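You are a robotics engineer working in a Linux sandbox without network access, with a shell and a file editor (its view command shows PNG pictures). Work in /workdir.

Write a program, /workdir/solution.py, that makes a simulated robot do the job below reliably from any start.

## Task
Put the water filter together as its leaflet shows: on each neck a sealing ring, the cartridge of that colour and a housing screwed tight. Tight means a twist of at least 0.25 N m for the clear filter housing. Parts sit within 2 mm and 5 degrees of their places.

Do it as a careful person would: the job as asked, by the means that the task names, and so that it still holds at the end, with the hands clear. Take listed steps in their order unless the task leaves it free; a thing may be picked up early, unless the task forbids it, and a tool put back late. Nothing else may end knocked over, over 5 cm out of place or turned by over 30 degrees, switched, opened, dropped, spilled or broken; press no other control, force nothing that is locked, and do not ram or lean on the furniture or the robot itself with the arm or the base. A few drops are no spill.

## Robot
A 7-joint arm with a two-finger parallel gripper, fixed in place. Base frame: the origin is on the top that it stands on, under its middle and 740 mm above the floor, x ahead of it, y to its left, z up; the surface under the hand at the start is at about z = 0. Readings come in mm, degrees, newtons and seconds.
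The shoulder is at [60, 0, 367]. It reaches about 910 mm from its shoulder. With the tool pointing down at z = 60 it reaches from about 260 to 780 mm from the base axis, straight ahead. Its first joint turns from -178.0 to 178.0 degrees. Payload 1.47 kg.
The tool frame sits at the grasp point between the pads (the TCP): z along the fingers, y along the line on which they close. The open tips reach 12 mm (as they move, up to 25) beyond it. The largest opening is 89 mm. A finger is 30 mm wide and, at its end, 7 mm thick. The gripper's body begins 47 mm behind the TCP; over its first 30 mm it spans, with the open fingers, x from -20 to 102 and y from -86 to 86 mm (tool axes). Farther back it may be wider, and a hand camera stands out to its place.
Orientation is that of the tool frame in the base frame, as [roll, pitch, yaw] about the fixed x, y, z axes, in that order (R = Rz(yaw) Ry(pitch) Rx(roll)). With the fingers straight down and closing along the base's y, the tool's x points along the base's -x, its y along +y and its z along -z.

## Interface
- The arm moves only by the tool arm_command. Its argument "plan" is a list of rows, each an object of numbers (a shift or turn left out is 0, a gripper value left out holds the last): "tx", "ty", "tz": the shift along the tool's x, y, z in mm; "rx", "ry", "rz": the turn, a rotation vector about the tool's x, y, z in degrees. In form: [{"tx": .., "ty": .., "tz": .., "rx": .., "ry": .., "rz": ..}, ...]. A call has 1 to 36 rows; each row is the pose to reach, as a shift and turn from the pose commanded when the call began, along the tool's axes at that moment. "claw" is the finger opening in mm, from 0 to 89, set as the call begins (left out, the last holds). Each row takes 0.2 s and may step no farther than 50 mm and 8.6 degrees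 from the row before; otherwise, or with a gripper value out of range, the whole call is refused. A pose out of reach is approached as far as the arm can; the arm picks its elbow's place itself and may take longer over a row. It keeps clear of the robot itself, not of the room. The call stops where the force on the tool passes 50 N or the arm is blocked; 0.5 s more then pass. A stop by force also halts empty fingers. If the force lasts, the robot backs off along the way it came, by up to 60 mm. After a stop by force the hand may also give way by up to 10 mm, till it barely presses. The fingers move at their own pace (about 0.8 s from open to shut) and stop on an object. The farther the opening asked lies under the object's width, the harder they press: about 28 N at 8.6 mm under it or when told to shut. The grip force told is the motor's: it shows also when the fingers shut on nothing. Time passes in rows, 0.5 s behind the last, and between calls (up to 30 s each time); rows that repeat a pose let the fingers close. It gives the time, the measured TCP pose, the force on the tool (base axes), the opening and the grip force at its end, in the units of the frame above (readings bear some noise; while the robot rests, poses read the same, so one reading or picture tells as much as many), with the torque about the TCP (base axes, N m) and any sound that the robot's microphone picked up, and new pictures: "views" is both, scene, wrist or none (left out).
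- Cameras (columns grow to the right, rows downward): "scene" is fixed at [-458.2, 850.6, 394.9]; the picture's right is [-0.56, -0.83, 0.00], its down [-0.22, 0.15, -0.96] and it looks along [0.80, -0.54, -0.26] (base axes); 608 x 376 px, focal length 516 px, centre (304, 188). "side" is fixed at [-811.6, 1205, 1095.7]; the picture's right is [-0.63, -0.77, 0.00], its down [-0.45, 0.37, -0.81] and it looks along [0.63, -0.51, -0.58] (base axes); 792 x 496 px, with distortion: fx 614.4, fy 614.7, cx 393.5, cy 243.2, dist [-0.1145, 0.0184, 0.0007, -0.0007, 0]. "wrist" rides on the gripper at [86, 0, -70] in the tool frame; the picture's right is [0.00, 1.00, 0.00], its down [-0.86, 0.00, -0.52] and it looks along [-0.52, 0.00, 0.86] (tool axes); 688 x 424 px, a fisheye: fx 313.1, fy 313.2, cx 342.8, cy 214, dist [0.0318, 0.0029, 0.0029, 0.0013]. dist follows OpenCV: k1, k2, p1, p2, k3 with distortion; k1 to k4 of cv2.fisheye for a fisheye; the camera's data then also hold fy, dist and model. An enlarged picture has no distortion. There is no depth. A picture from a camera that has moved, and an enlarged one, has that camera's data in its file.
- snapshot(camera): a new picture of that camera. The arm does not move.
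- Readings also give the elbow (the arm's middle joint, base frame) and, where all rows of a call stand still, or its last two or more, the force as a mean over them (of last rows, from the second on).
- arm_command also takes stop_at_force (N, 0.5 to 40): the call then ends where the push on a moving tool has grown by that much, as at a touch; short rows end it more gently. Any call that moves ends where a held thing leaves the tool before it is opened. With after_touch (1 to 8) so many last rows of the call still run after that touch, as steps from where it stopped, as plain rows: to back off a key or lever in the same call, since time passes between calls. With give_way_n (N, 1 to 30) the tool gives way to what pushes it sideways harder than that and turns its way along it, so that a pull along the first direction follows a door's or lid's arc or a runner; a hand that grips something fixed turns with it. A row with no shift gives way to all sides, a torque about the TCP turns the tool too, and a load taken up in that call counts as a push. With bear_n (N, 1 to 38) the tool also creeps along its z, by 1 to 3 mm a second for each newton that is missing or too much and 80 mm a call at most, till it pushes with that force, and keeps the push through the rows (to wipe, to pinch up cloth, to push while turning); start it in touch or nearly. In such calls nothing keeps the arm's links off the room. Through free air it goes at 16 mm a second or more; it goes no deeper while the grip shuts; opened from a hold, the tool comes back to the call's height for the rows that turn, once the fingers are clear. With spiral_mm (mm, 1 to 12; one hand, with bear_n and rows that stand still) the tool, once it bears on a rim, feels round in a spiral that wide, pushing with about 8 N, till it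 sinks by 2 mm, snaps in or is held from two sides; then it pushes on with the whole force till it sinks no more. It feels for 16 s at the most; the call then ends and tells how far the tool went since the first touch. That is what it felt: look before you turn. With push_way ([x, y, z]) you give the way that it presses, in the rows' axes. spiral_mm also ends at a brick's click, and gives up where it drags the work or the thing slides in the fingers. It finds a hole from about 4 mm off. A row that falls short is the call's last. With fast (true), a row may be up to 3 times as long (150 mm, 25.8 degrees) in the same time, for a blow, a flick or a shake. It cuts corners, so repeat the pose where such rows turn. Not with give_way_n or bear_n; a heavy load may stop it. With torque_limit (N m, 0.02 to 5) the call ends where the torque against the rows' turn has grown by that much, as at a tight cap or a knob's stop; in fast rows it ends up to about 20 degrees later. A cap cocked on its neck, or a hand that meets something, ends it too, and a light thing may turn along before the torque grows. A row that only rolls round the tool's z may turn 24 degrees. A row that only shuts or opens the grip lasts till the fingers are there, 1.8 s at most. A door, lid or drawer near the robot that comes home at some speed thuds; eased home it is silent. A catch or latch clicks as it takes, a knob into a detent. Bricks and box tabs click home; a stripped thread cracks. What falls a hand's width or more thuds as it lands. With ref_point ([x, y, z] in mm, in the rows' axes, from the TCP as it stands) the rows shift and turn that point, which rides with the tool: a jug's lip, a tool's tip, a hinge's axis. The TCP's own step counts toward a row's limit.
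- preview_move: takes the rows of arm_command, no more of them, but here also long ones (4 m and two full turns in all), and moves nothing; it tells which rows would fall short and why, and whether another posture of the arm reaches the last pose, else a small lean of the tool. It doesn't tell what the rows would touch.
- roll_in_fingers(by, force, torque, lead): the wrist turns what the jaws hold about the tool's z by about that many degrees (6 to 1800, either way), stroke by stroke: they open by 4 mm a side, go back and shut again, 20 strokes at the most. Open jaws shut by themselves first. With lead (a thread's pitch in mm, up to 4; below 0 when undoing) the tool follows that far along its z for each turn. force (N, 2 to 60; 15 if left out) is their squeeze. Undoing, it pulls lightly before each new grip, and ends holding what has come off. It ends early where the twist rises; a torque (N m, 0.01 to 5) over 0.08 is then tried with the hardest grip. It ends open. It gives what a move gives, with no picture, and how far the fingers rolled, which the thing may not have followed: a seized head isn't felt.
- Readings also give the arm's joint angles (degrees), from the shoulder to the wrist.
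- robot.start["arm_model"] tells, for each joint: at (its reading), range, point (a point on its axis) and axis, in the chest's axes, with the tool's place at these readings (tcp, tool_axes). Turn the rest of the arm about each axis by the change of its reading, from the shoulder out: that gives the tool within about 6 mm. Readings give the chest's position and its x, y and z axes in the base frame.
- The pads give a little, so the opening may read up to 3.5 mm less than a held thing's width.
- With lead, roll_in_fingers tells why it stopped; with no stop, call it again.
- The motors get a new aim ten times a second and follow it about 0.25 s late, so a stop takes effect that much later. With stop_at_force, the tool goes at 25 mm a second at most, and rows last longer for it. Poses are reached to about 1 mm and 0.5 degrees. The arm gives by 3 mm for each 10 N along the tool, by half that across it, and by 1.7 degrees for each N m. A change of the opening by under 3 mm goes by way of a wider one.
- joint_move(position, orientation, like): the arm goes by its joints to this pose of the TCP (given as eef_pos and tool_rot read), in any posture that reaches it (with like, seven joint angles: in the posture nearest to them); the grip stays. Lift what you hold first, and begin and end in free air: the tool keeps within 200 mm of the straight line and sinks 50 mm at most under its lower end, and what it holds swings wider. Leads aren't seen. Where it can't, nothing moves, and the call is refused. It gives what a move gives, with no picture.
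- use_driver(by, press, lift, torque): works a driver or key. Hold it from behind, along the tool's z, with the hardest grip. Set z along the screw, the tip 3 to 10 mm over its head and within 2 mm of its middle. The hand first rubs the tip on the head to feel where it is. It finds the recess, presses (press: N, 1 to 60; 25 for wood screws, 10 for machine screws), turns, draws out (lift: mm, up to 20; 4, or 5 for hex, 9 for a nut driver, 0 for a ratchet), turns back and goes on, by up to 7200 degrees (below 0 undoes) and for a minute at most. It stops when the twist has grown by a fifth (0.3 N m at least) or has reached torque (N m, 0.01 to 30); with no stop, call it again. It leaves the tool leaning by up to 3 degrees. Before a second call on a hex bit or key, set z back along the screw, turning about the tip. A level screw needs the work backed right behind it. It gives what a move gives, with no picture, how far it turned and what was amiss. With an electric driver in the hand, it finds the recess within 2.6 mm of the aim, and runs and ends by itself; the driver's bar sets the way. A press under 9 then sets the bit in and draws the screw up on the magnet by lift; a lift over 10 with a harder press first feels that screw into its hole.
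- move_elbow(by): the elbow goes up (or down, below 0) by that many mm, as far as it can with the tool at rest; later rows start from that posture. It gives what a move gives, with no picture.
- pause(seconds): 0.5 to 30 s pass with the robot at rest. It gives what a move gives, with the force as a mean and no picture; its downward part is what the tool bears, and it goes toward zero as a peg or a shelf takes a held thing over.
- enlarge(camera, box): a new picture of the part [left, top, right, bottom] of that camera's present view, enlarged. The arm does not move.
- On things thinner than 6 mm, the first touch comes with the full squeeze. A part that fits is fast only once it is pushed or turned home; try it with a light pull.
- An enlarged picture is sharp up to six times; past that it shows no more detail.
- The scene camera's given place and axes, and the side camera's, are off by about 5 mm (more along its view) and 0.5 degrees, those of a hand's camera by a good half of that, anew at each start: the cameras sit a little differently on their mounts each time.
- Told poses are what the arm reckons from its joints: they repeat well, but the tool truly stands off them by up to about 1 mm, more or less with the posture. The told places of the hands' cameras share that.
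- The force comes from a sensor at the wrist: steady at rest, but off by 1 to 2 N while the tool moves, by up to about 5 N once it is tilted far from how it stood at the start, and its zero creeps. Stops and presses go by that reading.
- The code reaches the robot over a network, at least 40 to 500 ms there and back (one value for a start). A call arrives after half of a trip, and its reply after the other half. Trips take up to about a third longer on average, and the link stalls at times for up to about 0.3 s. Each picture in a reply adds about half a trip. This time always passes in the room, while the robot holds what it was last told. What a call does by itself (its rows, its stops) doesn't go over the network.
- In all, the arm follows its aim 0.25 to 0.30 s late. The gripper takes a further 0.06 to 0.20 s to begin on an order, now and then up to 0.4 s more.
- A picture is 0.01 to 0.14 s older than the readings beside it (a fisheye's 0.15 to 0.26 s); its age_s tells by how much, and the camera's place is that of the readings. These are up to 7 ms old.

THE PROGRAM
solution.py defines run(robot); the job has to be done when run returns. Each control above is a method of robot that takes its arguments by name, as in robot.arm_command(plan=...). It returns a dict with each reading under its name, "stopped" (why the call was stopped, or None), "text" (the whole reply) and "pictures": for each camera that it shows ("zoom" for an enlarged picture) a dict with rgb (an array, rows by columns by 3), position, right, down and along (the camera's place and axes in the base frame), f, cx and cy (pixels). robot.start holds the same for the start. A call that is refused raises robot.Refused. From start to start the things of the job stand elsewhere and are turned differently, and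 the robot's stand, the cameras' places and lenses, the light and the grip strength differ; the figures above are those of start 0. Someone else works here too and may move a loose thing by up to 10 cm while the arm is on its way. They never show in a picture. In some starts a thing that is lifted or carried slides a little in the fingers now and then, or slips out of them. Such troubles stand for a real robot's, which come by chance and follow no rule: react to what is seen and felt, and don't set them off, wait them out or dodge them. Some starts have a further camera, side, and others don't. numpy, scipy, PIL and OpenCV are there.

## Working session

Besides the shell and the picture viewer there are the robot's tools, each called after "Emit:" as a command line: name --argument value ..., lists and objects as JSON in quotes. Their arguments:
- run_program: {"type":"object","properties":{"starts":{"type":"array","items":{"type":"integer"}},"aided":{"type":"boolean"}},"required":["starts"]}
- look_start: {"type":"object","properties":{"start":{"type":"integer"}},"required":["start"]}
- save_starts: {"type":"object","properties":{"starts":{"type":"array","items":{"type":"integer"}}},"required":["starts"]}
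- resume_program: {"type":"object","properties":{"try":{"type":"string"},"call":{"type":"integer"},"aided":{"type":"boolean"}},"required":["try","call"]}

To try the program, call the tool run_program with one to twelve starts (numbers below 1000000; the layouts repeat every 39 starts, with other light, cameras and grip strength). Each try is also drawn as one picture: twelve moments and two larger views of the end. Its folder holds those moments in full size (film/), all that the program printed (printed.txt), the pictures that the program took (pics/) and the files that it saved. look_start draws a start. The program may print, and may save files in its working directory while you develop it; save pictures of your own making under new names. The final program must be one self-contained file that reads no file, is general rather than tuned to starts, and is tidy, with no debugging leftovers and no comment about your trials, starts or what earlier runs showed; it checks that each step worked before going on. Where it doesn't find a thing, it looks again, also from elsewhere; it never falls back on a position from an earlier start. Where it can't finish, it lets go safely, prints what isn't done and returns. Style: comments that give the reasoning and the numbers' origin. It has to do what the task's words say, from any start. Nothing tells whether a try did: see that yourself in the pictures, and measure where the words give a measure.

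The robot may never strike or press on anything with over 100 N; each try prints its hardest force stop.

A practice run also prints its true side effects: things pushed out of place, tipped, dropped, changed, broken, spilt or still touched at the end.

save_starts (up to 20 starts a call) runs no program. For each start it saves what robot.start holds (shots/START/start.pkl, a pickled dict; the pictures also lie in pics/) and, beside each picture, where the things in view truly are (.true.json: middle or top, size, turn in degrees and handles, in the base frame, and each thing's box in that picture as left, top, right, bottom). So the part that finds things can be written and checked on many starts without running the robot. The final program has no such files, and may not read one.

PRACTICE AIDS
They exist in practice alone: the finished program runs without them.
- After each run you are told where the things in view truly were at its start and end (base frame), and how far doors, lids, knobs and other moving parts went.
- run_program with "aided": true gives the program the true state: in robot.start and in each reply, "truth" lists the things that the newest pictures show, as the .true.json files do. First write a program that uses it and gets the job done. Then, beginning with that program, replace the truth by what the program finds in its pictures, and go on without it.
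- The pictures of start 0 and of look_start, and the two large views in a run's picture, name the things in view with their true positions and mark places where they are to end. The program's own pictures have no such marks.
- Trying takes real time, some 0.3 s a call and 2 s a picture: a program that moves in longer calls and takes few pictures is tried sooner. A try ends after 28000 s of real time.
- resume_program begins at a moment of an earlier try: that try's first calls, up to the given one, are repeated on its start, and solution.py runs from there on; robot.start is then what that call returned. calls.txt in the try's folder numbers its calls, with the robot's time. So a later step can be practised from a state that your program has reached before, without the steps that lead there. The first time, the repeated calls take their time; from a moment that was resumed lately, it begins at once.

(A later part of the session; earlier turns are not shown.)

```bash
cd /workdir; cat src/8_hand.py
```

```text
# ---------------------------------------------------------------- taking up and putting down

# The hand comes and goes along its fingers, from this far back; the tips are then clear of the part.
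STAND_OFF = 50.0
# A ring squashes when gripped across, so its wall is pinched, this far from its middle.
RING_GRIP = 21.3
# The gaps asked for round a grip, in turn. The last one is for a part that is hemmed in: the hand's
# balls are drawn a little large, and the way in is guarded by force.
GRIP_MARGINS = (6.5, 2.0, -2.0)
# Of an outline that truly is where it is fitted, 0.8 and more lies on edges, and 0.9 in a single picture from near by.
GOOD_FIT, CLEAR_FIT = 0.6, 0.85


def grip_across(part, angle, roll, along, beyond):
    """The tool's pose for a grip across a cartridge or housing.

    The hand stands `angle` off the part's upper end and is rolled about its axis; the tips
    reach `beyond` the axis, at `along` from the part's middle.
    """
    axis = part.pose.z
    toward = UP if abs(axis[2]) < 0.7 else AXIS - part.pose.p
    side = turn(axis * roll) @ unit(toward - axis * (toward @ axis)) * (-1 if angle < 0 else 1)
    cos, sin, _ = heading(angle)
    back, x = cos * axis + sin * side, sin * axis - cos * side
    place = part.pose((0, 0, along)) + back * (tip_depth(GRIP_WIDTH[part.kind]) - beyond)
    return Pose(place, np.c_[x, np.cross(x, back), -back])


def plunge(pose, depth=STAND_OFF):
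    """The path from a pose onward along its fingers."""
    return straight(pose, pose.shifted(pose.z * depth), 10.0)


def alike(a, b):
    """Whether two poses are the same but for the errors of measuring."""
    return np.linalg.norm(a.p - b.p) < 4 and np.linalg.norm(turn_of(a.rot.T @ b.rot)) < 20


def angle_in_hand(held):
    return float(np.degrees(np.arctan2(held.pose.z[0], -held.pose.z[2])))


class Hand(Pilot):
    """Measures loose parts, takes them up, stands them upright and sets them down."""

    def __init__(self, robot):
        super().__init__(robot)
        # Poses from which a grip has failed; they are not tried again.
        self.hindered = []

    def examine(self, part):
        """Measures a part on two close-ups from different sides, and finds out which end is its upper one."""
        for _ in range(2):
            if part.kind in COLOURS and abs(part.pose.z[2]) < 0.7:
                # A lying cartridge is seen from both ends, as flat as may be, to see its bore.
                sides, leans = bearing(part.pose.z) + np.array([0, 180]), (-20, -5, 10, 25, 40)
            else:
                sides, leans = bearing(part.pose.p - AXIS) + np.array([-50, 50]), (0, 15, -15, 30, -30, 45)
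            sides = sorted(sides, key=lambda side: abs(wrap(side - self.pose.yaw)))
            views = [self.close_up(part.outline_points(), 25.0) for side in sides if self.face(part.pose.p, 210, side, leans)]
            if not views:
                raise Trouble("the camera can't get to the %s" % name_of(part.kind))
            seen, quality = measure_part(views, part, self.room.parts(part), self.room)
            shift = np.linalg.norm(seen.pose.p - part.pose.p)
            if quality < GOOD_FIT and shift < 15:
                break
            part.pose = seen.pose
            if shift < 15:
                if upside_down(views, part):
                    part.pose = Pose.along(part.pose.p, -part.pose.z)
                return
        raise Trouble("the %s is not where it was seen" % name_of(part.kind))

    def twist_change(self, pose):
        return abs(lean_and_twist(pose)[1] - lean_and_twist(self.pose)[1])

    def hand_gap(self, pose, part, over_support=5.0):
        """The hand's least gap to other things on its way into a grip; supports may come `over_support` nearer."""
        opened, shut = hand_balls(CLEAR_WIDTH[part.kind]), hand_balls(GRIP_WIDTH[part.kind])
        balls = [placed(shut, pose)] + [placed(opened, pose.shifted(-pose.z * back)) for back in (0, STAND_OFF / 2, STAND_OFF)]
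        return self.room.clearance(np.vstack(balls), but=part, over_support=over_support)

    def ring_grips(self, ring, shares, margin):
        """Grips on a ring's wall, the tips level with its underside; best where they land on both rails.

        The hand takes on one of the `shares` of the ring's tilt.
        """
        tilt, found = swing(UP, ring.pose.z), []
        for share, side, hand in itertools.product(shares if ring.tilt > 5 else [0.0], range(0, 360, 15), (-90, 90)):
            lean, outward = turn(turn_of(tilt) * share), tilt @ heading(side)
            pose = Pose(ring.end(-1) + outward * RING_GRIP + lean @ UP * tip_depth(CLEAR_WIDTH["ring"]), lean @ tool_down(side + hand))
            gap = self.hand_gap(pose, ring)
            # The pads have to be about square to the wall.
            if gap > margin and abs(outward @ pose.z) < 0.45:
                off_rails = abs(outward @ self.room.board.rot[:, 1])
                found.append((10 * max(0.0, 4 - gap) + 10 * off_rails + 0.02 * self.twist_change(pose) + cramped(pose), pose))
        return [pose for _, pose in sorted(found, key=lambda item: item[0])]

    def straight_grips(self, part):
        """Grips from above with the part's axis along the fingers, as it is needed on a neck."""
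        if part.kind == "ring":
            return self.ring_grips(part, [1.0], 0.0)
        if part.tilt > 35:
            return []
        # The pads lie on a cartridge's top 33 mm, and on a housing's tube just under its dome.
        along = part.length / 2 - (21.0 if part.kind == "housing" else 17.0)
        gaps = {roll: self.hand_gap(grip_across(part, 0, roll, along, 16.0), part) for roll in range(0, 360, 15)}
        grips = {roll: grip_across(part, 0, roll, along, 16.0) for roll, gap in gaps.items() if gap > 6.5}
        return [grips[roll] for roll in sorted(grips, key=lambda r: 0.05 * self.twist_change(grips[r]) - min(gaps[r], 20))]

    def slanted_grips(self, part, margin):
        """Grips for a part that lies, stands on its head or is far out; they keep `margin` from other things.

        Up to 70 degrees off its upper end it can be stood up at once, with the hand leaning
        that much; from the other grips it is first laid down nearer by and the right way round.
        """
        if part.kind == "ring":
            yield from self.ring_grips(part, np.linspace(0, 1, 5), margin)
            return
        choices = []
        for size, sign, roll in itertools.product((15, 25, 35, 45, 55, 65, 78, 90, 105, 120, 135, 145), (-1, 1), range(0, 360, 10)):
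            pose = grip_across(part, sign * size, roll, 0.0, 0.0)
            lean, later = angle_between(pose.z, -UP), size if size < 70 else abs(size - 90)
            # Where the middle is hemmed in or out of reach, an end will do.
            shares = (0.18, 0.0, 0.38) if size < 70 else (0.0, -0.15, -0.36, 0.36)
            if lean < 60:
                cost = max(lean, later) + 60 * abs(pose.rot[2, 1]) + 200 * (size > 70)
                choices += [(cost + 12 * rank, sign * size, roll, share) for rank, share in enumerate(shares)]
        for _, angle, roll, share in sorted(choices):
            for beyond in (14.0, 10.0, 7.0, 5.0):
                pose = grip_across(part, angle, roll, share * part.length, beyond)
                palm, radii = pose(PALM_BALLS[:, :3]), PALM_BALLS[:, 3]
                # When the part is stood up, the hand must not reach down to the table.
                stands = abs(angle) > 70 or ((palm - part.end(-1)) @ part.pose.z - radii).min() > 8
                if stands and (part_distance(palm, part) - radii).min() > 4 and self.hand_gap(pose, part, margin - 1.5) > margin:
                    yield pose
                    break

    def can_grip(self, grip):
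        return next(self.postures(grip, plunge(grip, -STAND_OFF)), None) is not None

    def take(self, part, grips):
        """Takes a part by the first grip that the arm can get to; False if there is none."""
        kind = part.kind
        self.open_to(CLEAR_WIDTH[kind])
        goals = (grip.shifted(-grip.z * STAND_OFF) for grip in grips)
        above = self.travel((goal for goal in goals if not any(alike(goal, other) for other in self.hindered)), plunge)
        if above is None:
            return False
        # One last look: the part may have been moved meanwhile. A housing seen end-on shows enough edges
        # to tell that it is still there, but too few to better the aim.
        seen, quality = fit_part([self.close_up(part.outline_points())], part, self.room.parts(part), (3, 3, 0.3, 0.3, 0.3, 1))
        if quality < GOOD_FIT / 2:
            raise Trouble("the %s is no longer where it was" % name_of(kind))
        if quality > GOOD_FIT - 0.1:
            above, part.pose = above.shifted(seen.pose.p - part.pose.p), seen.pose
        self.go(above)
        # A ring is only 4 mm high, so the tips feel for what it lies on.
        grip = above.shifted(above.z * (STAND_OFF + (1.0 if kind == "ring" else 0.0)))
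        if self.feel(grip, 3.0 if kind == "ring" else 5.0):
            if np.linalg.norm(grip.p - self.pose.p) > 4.0:
                self.hindered.append(above)
                raise Trouble("the fingers met something on the way to the %s" % name_of(kind))
            self.go(self.aim.shifted(-grip.z * 0.3))
        self.claw(0.0)
        if abs(self.opening - GRIP_WIDTH[kind]) > 4.0:
            self.hindered.append(above)
            self.claw(CLEAR_WIDTH[kind])
            raise Trouble("the fingers missed the %s" % name_of(kind))
        self.room.loose.remove(part)
        self.held = part.moved(self.pose.inverse())
        # Closing has drawn the part between the pads and laid it flat against them.
        x, y, z = self.held.pose.p
        middle = (0.0, np.sign(y) * RING_GRIP, tip_depth(GRIP_WIDTH[kind]) - 2) if kind == "ring" else (x, 0.0, z)
        self.held.pose = Pose.along(middle, self.held.pose.z * (1, 0, 1))
        # A part that is caught on a neck would take the loose base along, so it is tried with a light pull.
        if self.room.floor(part.pose.p)[0] == DECK and self.feel(self.aim.shifted(UP * 12), 8.0):
            self.go(grip)
            self.release()
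            raise Trouble("the %s is caught on the base" % name_of(kind))
        return True

    def take_slanted(self, part):
        return any(self.take(part, self.slanted_grips(part, margin)) for margin in GRIP_MARGINS)

    def make_room(self, part):
        """Moves aside the loose part that is most in the way of a grip on `part`."""
        room = self.room
        others, room.loose = [other for other in room.loose if other is not part], [part]
        grips = itertools.chain(self.straight_grips(part), *(self.slanted_grips(part, margin) for margin in GRIP_MARGINS))
        grip = next((grip for grip in grips if self.can_grip(grip)), None)
        room.loose += others
        if grip is not None:
            balls = np.vstack([placed(hand_balls(CLEAR_WIDTH[part.kind]), pose) for pose in plunge(grip, -STAND_OFF)])
            gaps = {other: (part_distance(balls[:, :3], other) - balls[:, 3]).min() for other in others}
            for other in sorted((other for other in others if gaps[other] < 15), key=gaps.get):
                self.examine(other)
                if self.take(other, self.straight_grips(other)) or self.take_slanted(other):
                    self.set_down(lambda spot: flat_distance(spot, part.pose.p) > 170)
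                    return
        raise Trouble("there is no way to grip the %s" % name_of(part.kind))

    def fetch(self, part):
        """Takes a measured part from above; one that can't be taken well so is first stood up on a free spot."""
        for _ in range(5):
            if self.take(part, self.straight_grips(part)):
                # A leaning ring may be caught by a corner of the pads only. It then reads thinner, and would turn between them.
                if self.opening > GRIP_WIDTH[part.kind] - 2.5:
                    return
                part = self.set_down()
            elif self.take_slanted(part):
                part = self.set_down()
            else:
                self.make_room(part)
            self.examine(part)
        raise Trouble("the %s won't stand upright" % name_of(part.kind))

    def measure_held(self, view):
        """Finds the held part in a close-up. It can slide along the pads and turn between them, little else."""
        tool = self.pose
        expected = self.held.moved(tool)
        best = expected, 0.0
        for slide, angle in itertools.product((0, 8, -8, 16), (0, 10, -10, 20, -20)):
            start = self.held.moved(tool @ Pose((0, 0, slide)) @ Pose(UP * 10, turn((0, angle, 0))) @ Pose(-UP * 10))
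            best = max(best, fit_part([view], start, (), (4, 0.5, 4, 1, 6, 1), tool.rot), key=lambda fit: fit[1])
            if best[1] > 0.75:
                break
        if best[1] < GOOD_FIT - 0.1:
            raise Trouble("the %s has shifted in the fingers" % name_of(self.held.kind))
        self.held = best[0].moved(tool.inverse())

    def carrying(self, middle, axis, rot):
        """The tool's pose, turned little from `rot`, that gives the held part this middle and axis."""
        rot = swing(rot @ self.held.pose.z, axis) @ rot
        return Pose(middle - rot @ self.held.pose.p, rot)

    def free_spots(self, lean):
        """Even places with room for the hand all round, in easy reach of a hand that leans so much; the nearest first."""
        room = self.room
        spots = table_points(room.board, 20.0, [0.0])
        spots[:, 2] = room.floor(spots)
        reach = np.hypot(*(spots - AXIS)[:, :2].T)
        keep = (reach > 350) & (reach < 560) & (spots[:, 2] < DECK)
        keep &= (np.abs(room.board.local(spots)[:, :2]) < TABLE_HALF - 130).all(1)
        for around in np.vstack([circle(12) * 30, circle(20) * 55]):
            keep &= (room.floor(spots + around) == spots[:, 2]) & (room.support_distance(spots + around + UP * 15) > 14)
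        gaps = np.min([room.fixture_distance(spots + UP * 40)] + [part_distance(spots + UP * 40, part) for part in room.parts()], 0)
        costs = np.linalg.norm(spots - self.pose.p, axis=1) + 5 * np.maximum(0, 110 - gaps)
        costs += 3 * np.maximum(0, 290 + WRIST * abs(heading(lean)[1]) - reach)
        picked = []
        for spot in spots[keep & (gaps > 60)][np.argsort(costs[keep & (gaps > 60)])]:
            if all(flat_distance(spot, other) > 50 for other in picked):
                picked.append(spot)
        return picked

    def hovering(self, spot, upright, rot):
        """The tool's pose, turned little from `rot`, that holds the part upright or lying, 20 mm over a spot."""
        if self.held.kind == "ring":
            # A ring falls flat by itself, so the hand need not lean.
            depth = max(tip_depth(self.opening), self.held.outline_points()[:, 2].max())
            return Pose(spot + UP * (depth + 20) - rot @ self.held.pose.p * (1, 1, 0), rot)
        height, axis = (self.held.length / 2, UP) if upright else (self.held.radius, unit(rot @ self.held.pose.z * (1, 1, 0)))
        return self.carrying(spot + UP * (height + 20), axis, rot)

    def landing_gap(self, pose):
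        """The opened hand's room 20 mm under a pose; it may come 17 mm nearer to the table than to other things."""
        return self.room.clearance(placed(hand_balls(CLEAR_WIDTH[self.held.kind]), pose.shifted(-UP * 20)), over_support=17.0)

    def can_stand_up(self, part):
        """Whether the hand could take a lying part from its upper end's side, so as to stand it up."""
        grips = (grip_across(part, angle, 0, 0.18 * part.length, 7.0) for angle in (45, -45, 55))
        return any(self.hand_gap(grip, part) > 6.5 and self.room.fixture_distance(grip(PALM_BALLS[:, :3])).min() > 60
                   and self.can_grip(grip) for grip in grips)

    def setting_poses(self, upright, allowed):
        angle = 0.0 if self.held.kind == "ring" else angle_in_hand(self.held)
        lean = angle if upright else angle - np.copysign(90, angle)
        for spot in filter(allowed, self.free_spots(lean if upright else 45)):
            poses = [self.hovering(spot, upright, tool_down(side, lean)) for side in range(0, 360, 15)]
            # The fingers had best point away from the robot, now or in the grip that is to stand the part up.
            inward = heading(bearing(AXIS - spot))
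            poses.sort(key=lambda pose: 0.005 * self.twist_change(pose) + (pose.z if upright else -pose.rot @ self.held.pose.z) @ inward)
            for pose in poses[:16]:
                if self.landing_gap(pose) > 15 and (upright or self.can_stand_up(self.held.moved(pose.shifted(-UP * 20)))):
                    yield pose

    def set_down(self, allowed=lambda spot: True):
        """Sets the held part on a free spot, upright if its grip allows, and gives it back as a loose part."""
        def work(pose):
            return [pose.shifted(-UP * 20)] + plunge(pose.shifted(-UP * 20), -STAND_OFF)

        size = 0.0 if self.held.kind == "ring" else abs(angle_in_hand(self.held))
        for upright in [True] * (size < 72) + [False] * (size > 30):
            above = self.travel(self.setting_poses(upright, allowed), work)
            if above is not None:
                middle = above(self.held.pose.p)
                self.measure_held(self.close_up(self.held.moved(self.pose).outline_points(), 20.0))
                better = self.hovering(np.r_[middle[:2], self.room.floor(middle)], upright, self.aim.rot)
                if self.landing_gap(better) > 10:
                    self.try_rows(straight(self.aim, better, 15.0), work(better))
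                return self.put_down()
        raise Trouble("there is no free spot for the %s" % name_of(self.held.kind))

    def put_down(self):
        """Lowers the held part till it touches, lets go and draws back."""
        points = self.held.moved(self.pose).outline_points()
        self.feel(self.aim.shifted(-UP * ((points[:, 2] - self.room.floor(points)).min() + 5)), 3.0)
        return self.release()

    def release(self):
        part = self.held.moved(self.pose)
        self.claw(CLEAR_WIDTH[part.kind])
        self.room.loose.append(part)
        self.withdraw()
        return part

    def withdraw(self):
        """Draws the hand back along its fingers, which must not be shut on anything.

        Where the robot's own body or a joint's end bars that, the hand rolls a little and swerves outward.
        """
        self.rejoin()
        if self.reply["grasp_force"] > 2 and self.opening > 3:
            self.claw(min(89.0, self.opening + 14))
        plain, gap = plunge(self.aim, -STAND_OFF), min(3.0, self.gap(self.aim) - 2)
        outward, escapes = heading(bearing(self.aim.p - AXIS)), []
        for swerve, roll in itertools.product((0, 8, 20, 50), (0, 20, -20, 45, -45)):
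            rolled = self.aim @ Pose(rot=turn(UP * roll))
            escapes.append(straight(self.aim, rolled, 10.0) + straight(rolled, rolled.shifted(outward * swerve - rolled.z * STAND_OFF), 10.0))
        paths = itertools.chain([plain], (path for path in escapes[1:] if all(self.gap(pose) > gap for pose in path)))
        self.follow(next(filter(self.can_follow, paths), plain))

    def let_go(self):
        """After a trouble: sets down what the hand holds, on a free spot or else right there, and draws back."""
        for way in (self.set_down, self.put_down):
            if self.held is not None:
                with suppress(Trouble, self.robot.Refused):
                    way()
                    return
        if self.room.board is not None and self.aim.p[2] < CEILING - STAND_OFF:
            with suppress(Trouble, self.robot.Refused):
                self.withdraw()
```

```bash
cd /workdir; cat src/9_job.py
```

```text
# ---------------------------------------------------------------- the job

# Places of the board's frame to look at: the board and the table round it, then the table's outskirts.
NEAR_SPOTS = ((-380, -130), (-380, 130), (-130, 100), (-130, -100), (120, -30), (150, 130), (370, 100), (370, -100))
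FAR_SPOTS = ((480, 220), (480, -220), (250, -270), (0, -270), (-250, -270), (-500, -220), (-500, 220), (-20, 0))
# The task asks for 0.25 N m; a third more covers the wrist sensor's error.
TIGHT = 0.33
# A housing seats after three turns; it is given five at most.
MOST_TURNING = 1800
ATTEMPTS = 8


def roll_and_leave(pose, angle):
    """The path of a roll about the tool's z, and of drawing back from there."""
    path = [pose @ Pose(rot=turn(UP * part)) for part in range(10, angle + 1, 10)]
    return path + plunge(path[-1], -STAND_OFF)


class Job(Hand):
    """Finds the kit and fits its parts in the leaflet's order, checking each."""

    def __init__(self, robot):
        super().__init__(robot)
        self.labels = None
        self.surveyed = False
        # How many attempts have failed since a part was last fitted.
        self.failures = 0

    def missing(self, kind):
        return (1 if kind in COLOURS else 3) - sum(stack.count(kind) for stack in self.room.stacks)

    def find_table(self):
        """Finds the board, by which the table and the walls are known, turning the camera about if need be."""
        views = [View(picture) for picture in self.robot.start["pictures"].values()]
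        self.room.board = find_board(views)
        self.go(raised(self.aim, LEAFLET_HEIGHT + 55))
        for twist in (-120, -40, 40, 120):
            if self.room.board is None:
                self.follow(sweep(self.aim, Pose(self.aim.p, tool_down(bearing(self.aim.p - AXIS) + twist)), 30.0))
                views.append(self.snapshot())
                self.room.board = find_board(views)
        if self.room.board is None:
            raise Trouble("the parts board is not to be seen")

    def look_round(self, spots):
        targets = [self.room.board((x, y, 0)) for x, y in spots]
        if flat_distance(targets[-1], self.pose.p) < flat_distance(targets[0], self.pose.p):
            targets.reverse()
        views = []
        for target in targets:
            if self.face(target, 410, bearing(target - AXIS), (20, 5, -10, -25)):
                # Open fingers hide the least.
                self.open_to(89.0)
                views.append(self.snapshot())
        if not views:
            raise Trouble("the arm finds no way to look round")
        return views

    def find_fixtures(self, views):
        room = self.room
        room.board = find_board(views, room.board) or room.board
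        self.gain = white_balance(views, room.board)
        for view in views:
            view.gain = self.gain
        room.leaflet = find_leaflet(views, room.board) or room.leaflet
        room.napkin = find_napkin(views, room.board) or room.napkin
        base = find_base(views, room.board)
        if room.leaflet is None or (base or room.base) is None:
            raise Trouble("the filter base or the leaflet is not to be seen")
        # Close-ups tell the base's place far better, as long as it has stayed there.
        if base is not None and (room.base is None or flat_distance(base.p, room.base.p) > 10 or abs(wrap(base.yaw - room.base.yaw)) > 6):
            room.base = base.shifted(UP * (0.0 if room.base is None else room.base.p[2]))

    def neck_area(self, indices):
        return np.vstack([self.room.base(grid(NECK_X[index] + np.array([-25, 25]), (-48, 25), (DECK, RIM))) for index in indices])

    def base_views(self):
        middle = self.room.neck(1, 50)
        sides = bearing(middle - AXIS) + np.array([-110, 0, 110])
        if lean_and_twist(self.pose)[1] > 0:
            sides = sides[::-1]
        level = min(map(len, self.room.stacks))
        area = np.vstack([self.neck_area(range(3))] + [self.room.neck(index, (RIM, 120, 150)[level]) for index in range(3)])
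        return [self.close_up(area) for side in sides if self.face(middle, 215 + 35 * level, side)]

    def measure_base(self):
        """Finds the base's place anew, and gives the pictures."""
        views = self.base_views()
        base, quality = fit_base(views, self.room.base, self.room.parts())
        if quality < GOOD_FIT - 0.1:
            raise Trouble("the filter base could not be measured")
        self.room.base = base
        return views

    def calibrate(self):
        """Measures the base and, by turning the hand over it, the camera's true mount; reads the labels."""
        views = self.base_views()
        mount, base, quality = fit_mount(views, self.room.base) if len(views) > 1 else (None, None, 0.0)
        if quality < GOOD_FIT:
            self.room.base = None
            raise Trouble("the filter base could not be measured")
        self.mount, self.room.base = mount, base
        for view in views:
            view.correct(mount)
        self.labels = read_labels(views, base)

    def find_loose_parts(self, views):
        """Lists the parts that are not fitted yet; True if all were seen clearly."""
        room = self.room
        room.unknown_height, room.loose = -np.inf, []
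        for view in views:
            view.correct(self.mount)
        masks = [open_mask(view, room) for view in views]
        fitted, complete = room.parts(), True
        for kind in filter(self.missing, SIZE):
            found = [(part, match) for part, match in find_parts(views, masks, room, kind, 1 if kind in COLOURS else 3)
                     if all(other.kind != kind or np.linalg.norm(other.pose.p - part.pose.p) > 20 for other in fitted)]
            found = found[:self.missing(kind)]
            room.loose += [part for part, _ in found]
            complete &= sum(match > 0.55 for _, match in found) == self.missing(kind)
        return complete

    def survey(self, thorough):
        """Looks over the whole table and finds everything anew."""
        room = self.room
        if room.board is None:
            self.find_table()
        room.unknown_height, room.loose = max(room.unknown_height, OVER_PARTS), []
        views = self.look_round(NEAR_SPOTS + (FAR_SPOTS if thorough else ()))
        self.find_fixtures(views)
        room.unknown_height = OVER_PARTS
        if self.labels is None:
            self.calibrate()
        else:
            with suppress(Trouble):
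                self.measure_base()
        if not self.find_loose_parts(views) and not thorough:
            room.unknown_height = OVER_PARTS
            self.find_loose_parts(views + self.look_round(FAR_SPOTS))
        self.surveyed = True

    def over_neck(self, index, bottom, rot):
        return self.carrying(self.room.neck(index, bottom + self.held.length / 2), UP, rot)

    def way_down(self, above):
        """The path from a pose over a neck to a little under where the held part is let go, and of drawing back from there."""
        bottom = self.room.base.local(above(self.held.end(-1)))[2]
        last = above.shifted(UP * ((RIM if self.held.kind == "ring" else SEAT[self.held.kind]) - bottom - 4))
        return straight(above, last, 10.0) + plunge(last, -STAND_OFF)

    def gap_at_neck(self, index, rot):
        """The opened hand's room where it lets go of the held part."""
        kind = self.held.kind
        pose = self.over_neck(index, RIM if kind == "ring" else SEAT[kind], rot)
        return self.room.clearance(placed(hand_balls(CLEAR_WIDTH[kind]), pose), over_support=15.0)

    def carry_to(self, index, bottom, unlike=None):
        """Brings the held part over a neck, if possible with the camera on the labels' side, but not toward the bearing `unlike`."""
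        sides = self.room.base.yaw - 90 + np.array(sorted(range(-165, 181, 15), key=abs))
        turns = [tool_down(side) for side in sides if unlike is None or abs(wrap(side - unlike)) > 40]
        goals = (self.over_neck(index, bottom, rot) for rot in turns if self.gap_at_neck(index, rot) > 8)
        if self.travel(goals, self.way_down, 8) is None:
            raise Trouble("there is no way to the neck")

    def align(self, index, bottom):
        """Lines the held part up with the neck. Both are measured in one picture, so the camera's errors cancel."""
        room = self.room
        for _ in range(4):
            nearby = [other for other in range(3) if abs(other - index) < 2]
            view = self.close_up(np.vstack([self.neck_area(nearby), self.held.moved(self.pose).outline_points()]))
            self.measure_held(view)
            if abs(angle_in_hand(self.held)) > 15:
                raise Trouble("the %s has turned in the fingers" % name_of(self.held.kind))
            base, quality = fit_base([view], room.base, room.parts() + [self.held.moved(self.pose)])
            if quality < GOOD_FIT - 0.1:
                raise Trouble("the filter base is not where it was")
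            room.base = base
            goal = self.over_neck(index, bottom, self.aim.rot)
            near = np.linalg.norm(goal.p - self.pose.p) < 6
            # The hand leans as much as the part has turned in it; where it has no room for that, it comes from another side.
            if self.gap_at_neck(index, goal.rot) < 0 or not self.try_rows(straight(self.aim, goal, 15.0), self.way_down(goal)):
                self.carry_to(index, bottom, self.aim.yaw)
            elif near:
                return
        raise Trouble("the %s does not stay put in the fingers" % name_of(self.held.kind))

    def held_bottom(self):
        return self.room.base.local(self.pose(self.held.end(-1)))[2]

    def lower(self, index, deepest, force):
        """Lowers the held part onto the neck. A ring has only 0.7 mm of play: it comes down anew if the joints stick off the middle."""
        rot = self.aim.rot
        self.feel(self.over_neck(index, deepest, rot), force)
        for _ in range(2):
            if self.held.kind == "ring" and flat_distance(self.pose(self.held.pose.p), self.room.neck(index)) > 0.5:
                self.go(self.over_neck(index, RIM + 8, rot))
                self.feel(self.over_neck(index, deepest, rot), force)

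    def place(self, index):
        """Puts the held part on a neck and lets go of it."""
        kind = self.held.kind
        # A housing has to pass over its cartridge.
        hover = DECK + SIZE["white"][1] + 14 if kind == "housing" else RIM + 20
        self.carry_to(index, hover)
        # A ring is let go at the rim, where the inner finger lands, and drops round the neck.
        # A cartridge sticks 9 mm short of home, and a housing rests on the thread 6 mm short.
        deepest, highest = {"ring": (RIM - 4, RIM + 4), "housing": (SEAT[kind], RIM - 3)}.get(kind, (SEAT[kind], RIM - 5))
        for again in (False, True):
            self.align(index, hover)
            self.lower(index, deepest, 3.0 if kind == "ring" else 5.0)
            if again and kind != "ring" and highest < self.held_bottom() < RIM + 2:
                self.push_down(9.0, spiral_mm=3.0)
            if self.held_bottom() < highest:
                if kind in COLOURS:
                    self.push_down(15.0)
                return self.release()
            self.rejoin()
            self.go(self.aim.shifted(UP * (hover - self.held_bottom())), 12.0)
        raise Trouble("the %s does not go onto its neck" % name_of(kind))

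    def come_over(self, part, ends, then=lambda pose: []):
        """Brings the empty hand over a part on its neck, ready to go down to the first of the poses `ends` that leaves room.

        Gives that pose; the path `then(pose)` from there is clear too.
        """
        def work(above):
            return plunge(above) + then(above.shifted(above.z * STAND_OFF))

        balls = hand_balls(self.opening)
        goals = (end.shifted(-end.z * STAND_OFF) for end in ends)
        above = self.travel((goal for goal in goals if all(
            self.room.clearance(placed(balls, pose), but=part, over_support=10.0) > 4 for pose in work(goal))), work, 12)
        if above is None:
            raise Trouble("something is in the hand's way at the neck")
        return above.shifted(above.z * STAND_OFF)

    def point_at(self, part, point, opening, then=lambda pose: []):
        """Like `come_over`, for fingertips that are to reach a point, if possible closing along the part's slope."""
        self.open_to(opening)
        across = bearing(part.pose.z) + 90
        sides = sorted(across + np.arange(0, 360, 15), key=lambda side: abs(heading(side - across)[1]))
        # Near the robot the hand gets that low only if it leans outward. A ring jams at 10 degrees, so half of that still frees it.
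        leans = [turn(heading(bearing(point - AXIS) + 90) * lean) for lean in (0, 2.5, 5)]
        ends = (Pose(point + lean @ UP * tip_depth(opening), lean @ tool_down(side)) for lean in leans for side in sides)
        return self.come_over(part, ends, then)

    def press_cartridge(self, part, index):
        self.feel(self.point_at(part, self.room.seated(part.kind, index).end(1), 0.0), 4.0)
        self.push_down(20.0)
        self.withdraw()

    def press_ring(self, ring, index):
        """Presses a ring that hangs askew down by its high side, the neck between the fingers.

        From some 17 degrees on, that side lies on the neck's rim and has to be got off it first.
        """
        over_rim, downhill = self.room.neck(index, RIM + 1), heading(bearing(ring.pose.z))
        # The shut fingers hook a ring that lies far off, and draw it by its high side till its low side meets the neck.
        if flat_distance(ring.pose.p, over_rim) > 3:
            middle = np.r_[ring.pose.p[:2], over_rim[2]]
            pull = over_rim - downhill * 7 - middle
            hook = self.point_at(ring, middle, 0.0, lambda pose: [pose.shifted(pull)])
            self.feel(hook, 3.0)
            self.feel(hook.shifted(pull), 3.0)
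            self.withdraw()
        top = self.room.seated("ring", index).end(1)
        end = self.point_at(ring, top, 46.0)
        # A finger presses the high side flat on the rim, and wipes it outward till it drops.
        if ring.tilt > 17:
            wiped = end.shifted(over_rim - top)
            self.go(wiped.shifted(downhill * 7 + UP * 15))
            self.feel(wiped.shifted(downhill * 7), 3.0)
            self.feel(wiped, 12.0)
        self.feel(end.shifted(end.z), 12.0, slow=20.0)
        self.withdraw()

    def screw_tight(self, part, index):
        """Turns a housing till it is tight, by the tube just under its dome."""
        # The hand is wound back between short strokes, so that it keeps to the room that was checked.
        # Near the robot the whole wrist swings along and drags the base, so they are shorter still there.
        stroke = 180 if flat_distance(part.pose.p, AXIS) > 260 else 60
        # A stroke has to end before the last joint reads 120, so it begins with the hand twisted back by some 75 degrees.
        sides = bearing(part.pose.p - AXIS) + np.array(sorted(range(-150, 151, 15), key=lambda twist: abs(twist - 80)))
        grips = [Pose(self.room.neck(index, SEAT["housing"] + part.length - 9), tool_down(side)) for side in sides]
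        grip = None
        for _ in range(MOST_TURNING // stroke):
            if grip is None:
                self.open_to(CLEAR_WIDTH["housing"])
                grip = self.come_over(part, grips, lambda pose: roll_and_leave(pose, stroke))
                if self.feel(grip, 5.0):
                    raise Trouble("the fingers met something on the way to the housing")
            self.take_reply(self.robot.roll_in_fingers(by=stroke, force=20, torque=TIGHT, lead=PITCH))
            if self.reply["stopped"]:
                break
            self.rejoin()
            back = straight(self.aim, Pose(np.r_[grip.p[:2], self.aim.p[2]], grip.rot), 10.0)
            # The elbow wanders a little with each stroke; if it has gone too far, the hand comes anew.
            if self.can_pass(self.kinematics.track(back + roll_and_leave(back[-1], stroke), self.joints)):
                self.follow(back)
            else:
                self.withdraw()
                grip = None
        stopped = self.reply["stopped"] or "it keeps turning"
        self.withdraw()
        if "torque asked for" not in stopped:
            raise Trouble("the housing did not come tight: " + stopped)

    def sits_home(self, part, index):
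        """Looks at a part on its neck. The task allows 2 mm and 5 degrees; a little is kept for the measuring."""
        def look(views):
            home = self.room.seated(part.kind, index)
            seen, quality = fit_part(views, home, self.room.parts(part) + self.room.necks(), (0.5, 0.5, 5, 3, 3, 3))
            return np.linalg.norm(seen.pose.p - home.pose.p) < 1.6 and seen.tilt < 4, quality

        sits, quality = look([self.close_up(self.room.seated(part.kind, index).outline_points())])
        if quality > CLEAR_FIT and (sits or part.kind != "housing"):
            return sits
        # From one side a ring that hangs askew can look almost seated, and screwing may have dragged the loose base.
        sits, quality = look(self.measure_base())
        return sits and quality > GOOD_FIT

    def is_on_neck(self, part, index):
        """Whether a part is far enough down on a neck to be pressed or screwed home. A ring may lean on the rim from the deck."""
        off, tilt = (25, 35) if part.kind == "ring" else (10, 8)
        lower_end = self.room.base.local(part.end(-1)) - (NECK_X[index], 0, 0)
        return np.hypot(*lower_end[:2]) < off and lower_end[2] < RIM - 2 and part.tilt < tilt

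    def left_at(self, kind, index):
        return any(part.kind == kind and flat_distance(part.pose.p, self.room.neck(index)) < 30 for part in self.room.loose)

    def fit(self, kind, index):
        """Fits the nearest part of a kind on a neck; after two failures it takes another one."""
        room = self.room
        parts = sorted((part for part in room.loose if part.kind == kind), key=lambda part: flat_distance(part.pose.p, room.neck(index)))
        if not parts:
            raise Trouble("the %s is not to be seen" % name_of(kind))
        part = parts[0 if self.left_at(kind, index) else self.failures // 2 % len(parts)]
        for _ in range(3):
            self.examine(part)
            if not self.is_on_neck(part, index):
                self.fetch(part)
                part = self.place(index)
            elif kind == "ring":
                self.press_ring(part, index)
            elif kind in COLOURS:
                self.press_cartridge(part, index)
            if kind == "housing":
                self.screw_tight(part, index)
            if self.sits_home(part, index):
                room.loose.remove(part)
                room.stacks[index].append(kind)
                return
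        raise Trouble("the %s does not sit home" % name_of(kind))

    def next_step(self):
        """The kind and the neck that are due: the leaflet has all rings first, then the cartridges, then the housings."""
        room = self.room
        level = min(map(len, room.stacks))
        steps = [(("ring", self.labels[index], "housing")[level], index) for index, stack in enumerate(room.stacks) if len(stack) == level]
        # A part that has been left at a neck is seen to first. After two failures another neck has its turn, which may make room.
        steps.sort(key=lambda step: not self.left_at(*step))
        return steps[self.failures // 2 % len(steps)]

    def assemble(self):
        while min(map(len, self.room.stacks)) < 3 and self.failures < ATTEMPTS:
            try:
                if not self.surveyed:
                    self.survey(thorough=self.failures > 1)
                self.fit(*self.next_step())
                self.failures = 0
            # The last three are what a fit to a hopeless picture raises.
            except (Trouble, self.robot.Refused, ValueError, IndexError, cv2.error) as trouble:
                print("Looking again, because", trouble)
                self.failures, self.surveyed = self.failures + 1, False
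                self.let_go()

    def finish(self):
        """Takes the hand well clear and tells what is not done."""
        with suppress(Trouble, self.robot.Refused):
            self.go(raised(self.aim, 300.0))
        for index, stack in enumerate(self.room.stacks):
            for name in ("ring", "cartridge", "housing")[len(stack):]:
                print("Not done: the %s of neck %d from the inlet" % (name, index + 1))
        if min(map(len, self.room.stacks)) == 3:
            print("The filter is put together.")


def run(robot):
    job = Job(robot)
    job.assemble()
    job.finish()
```

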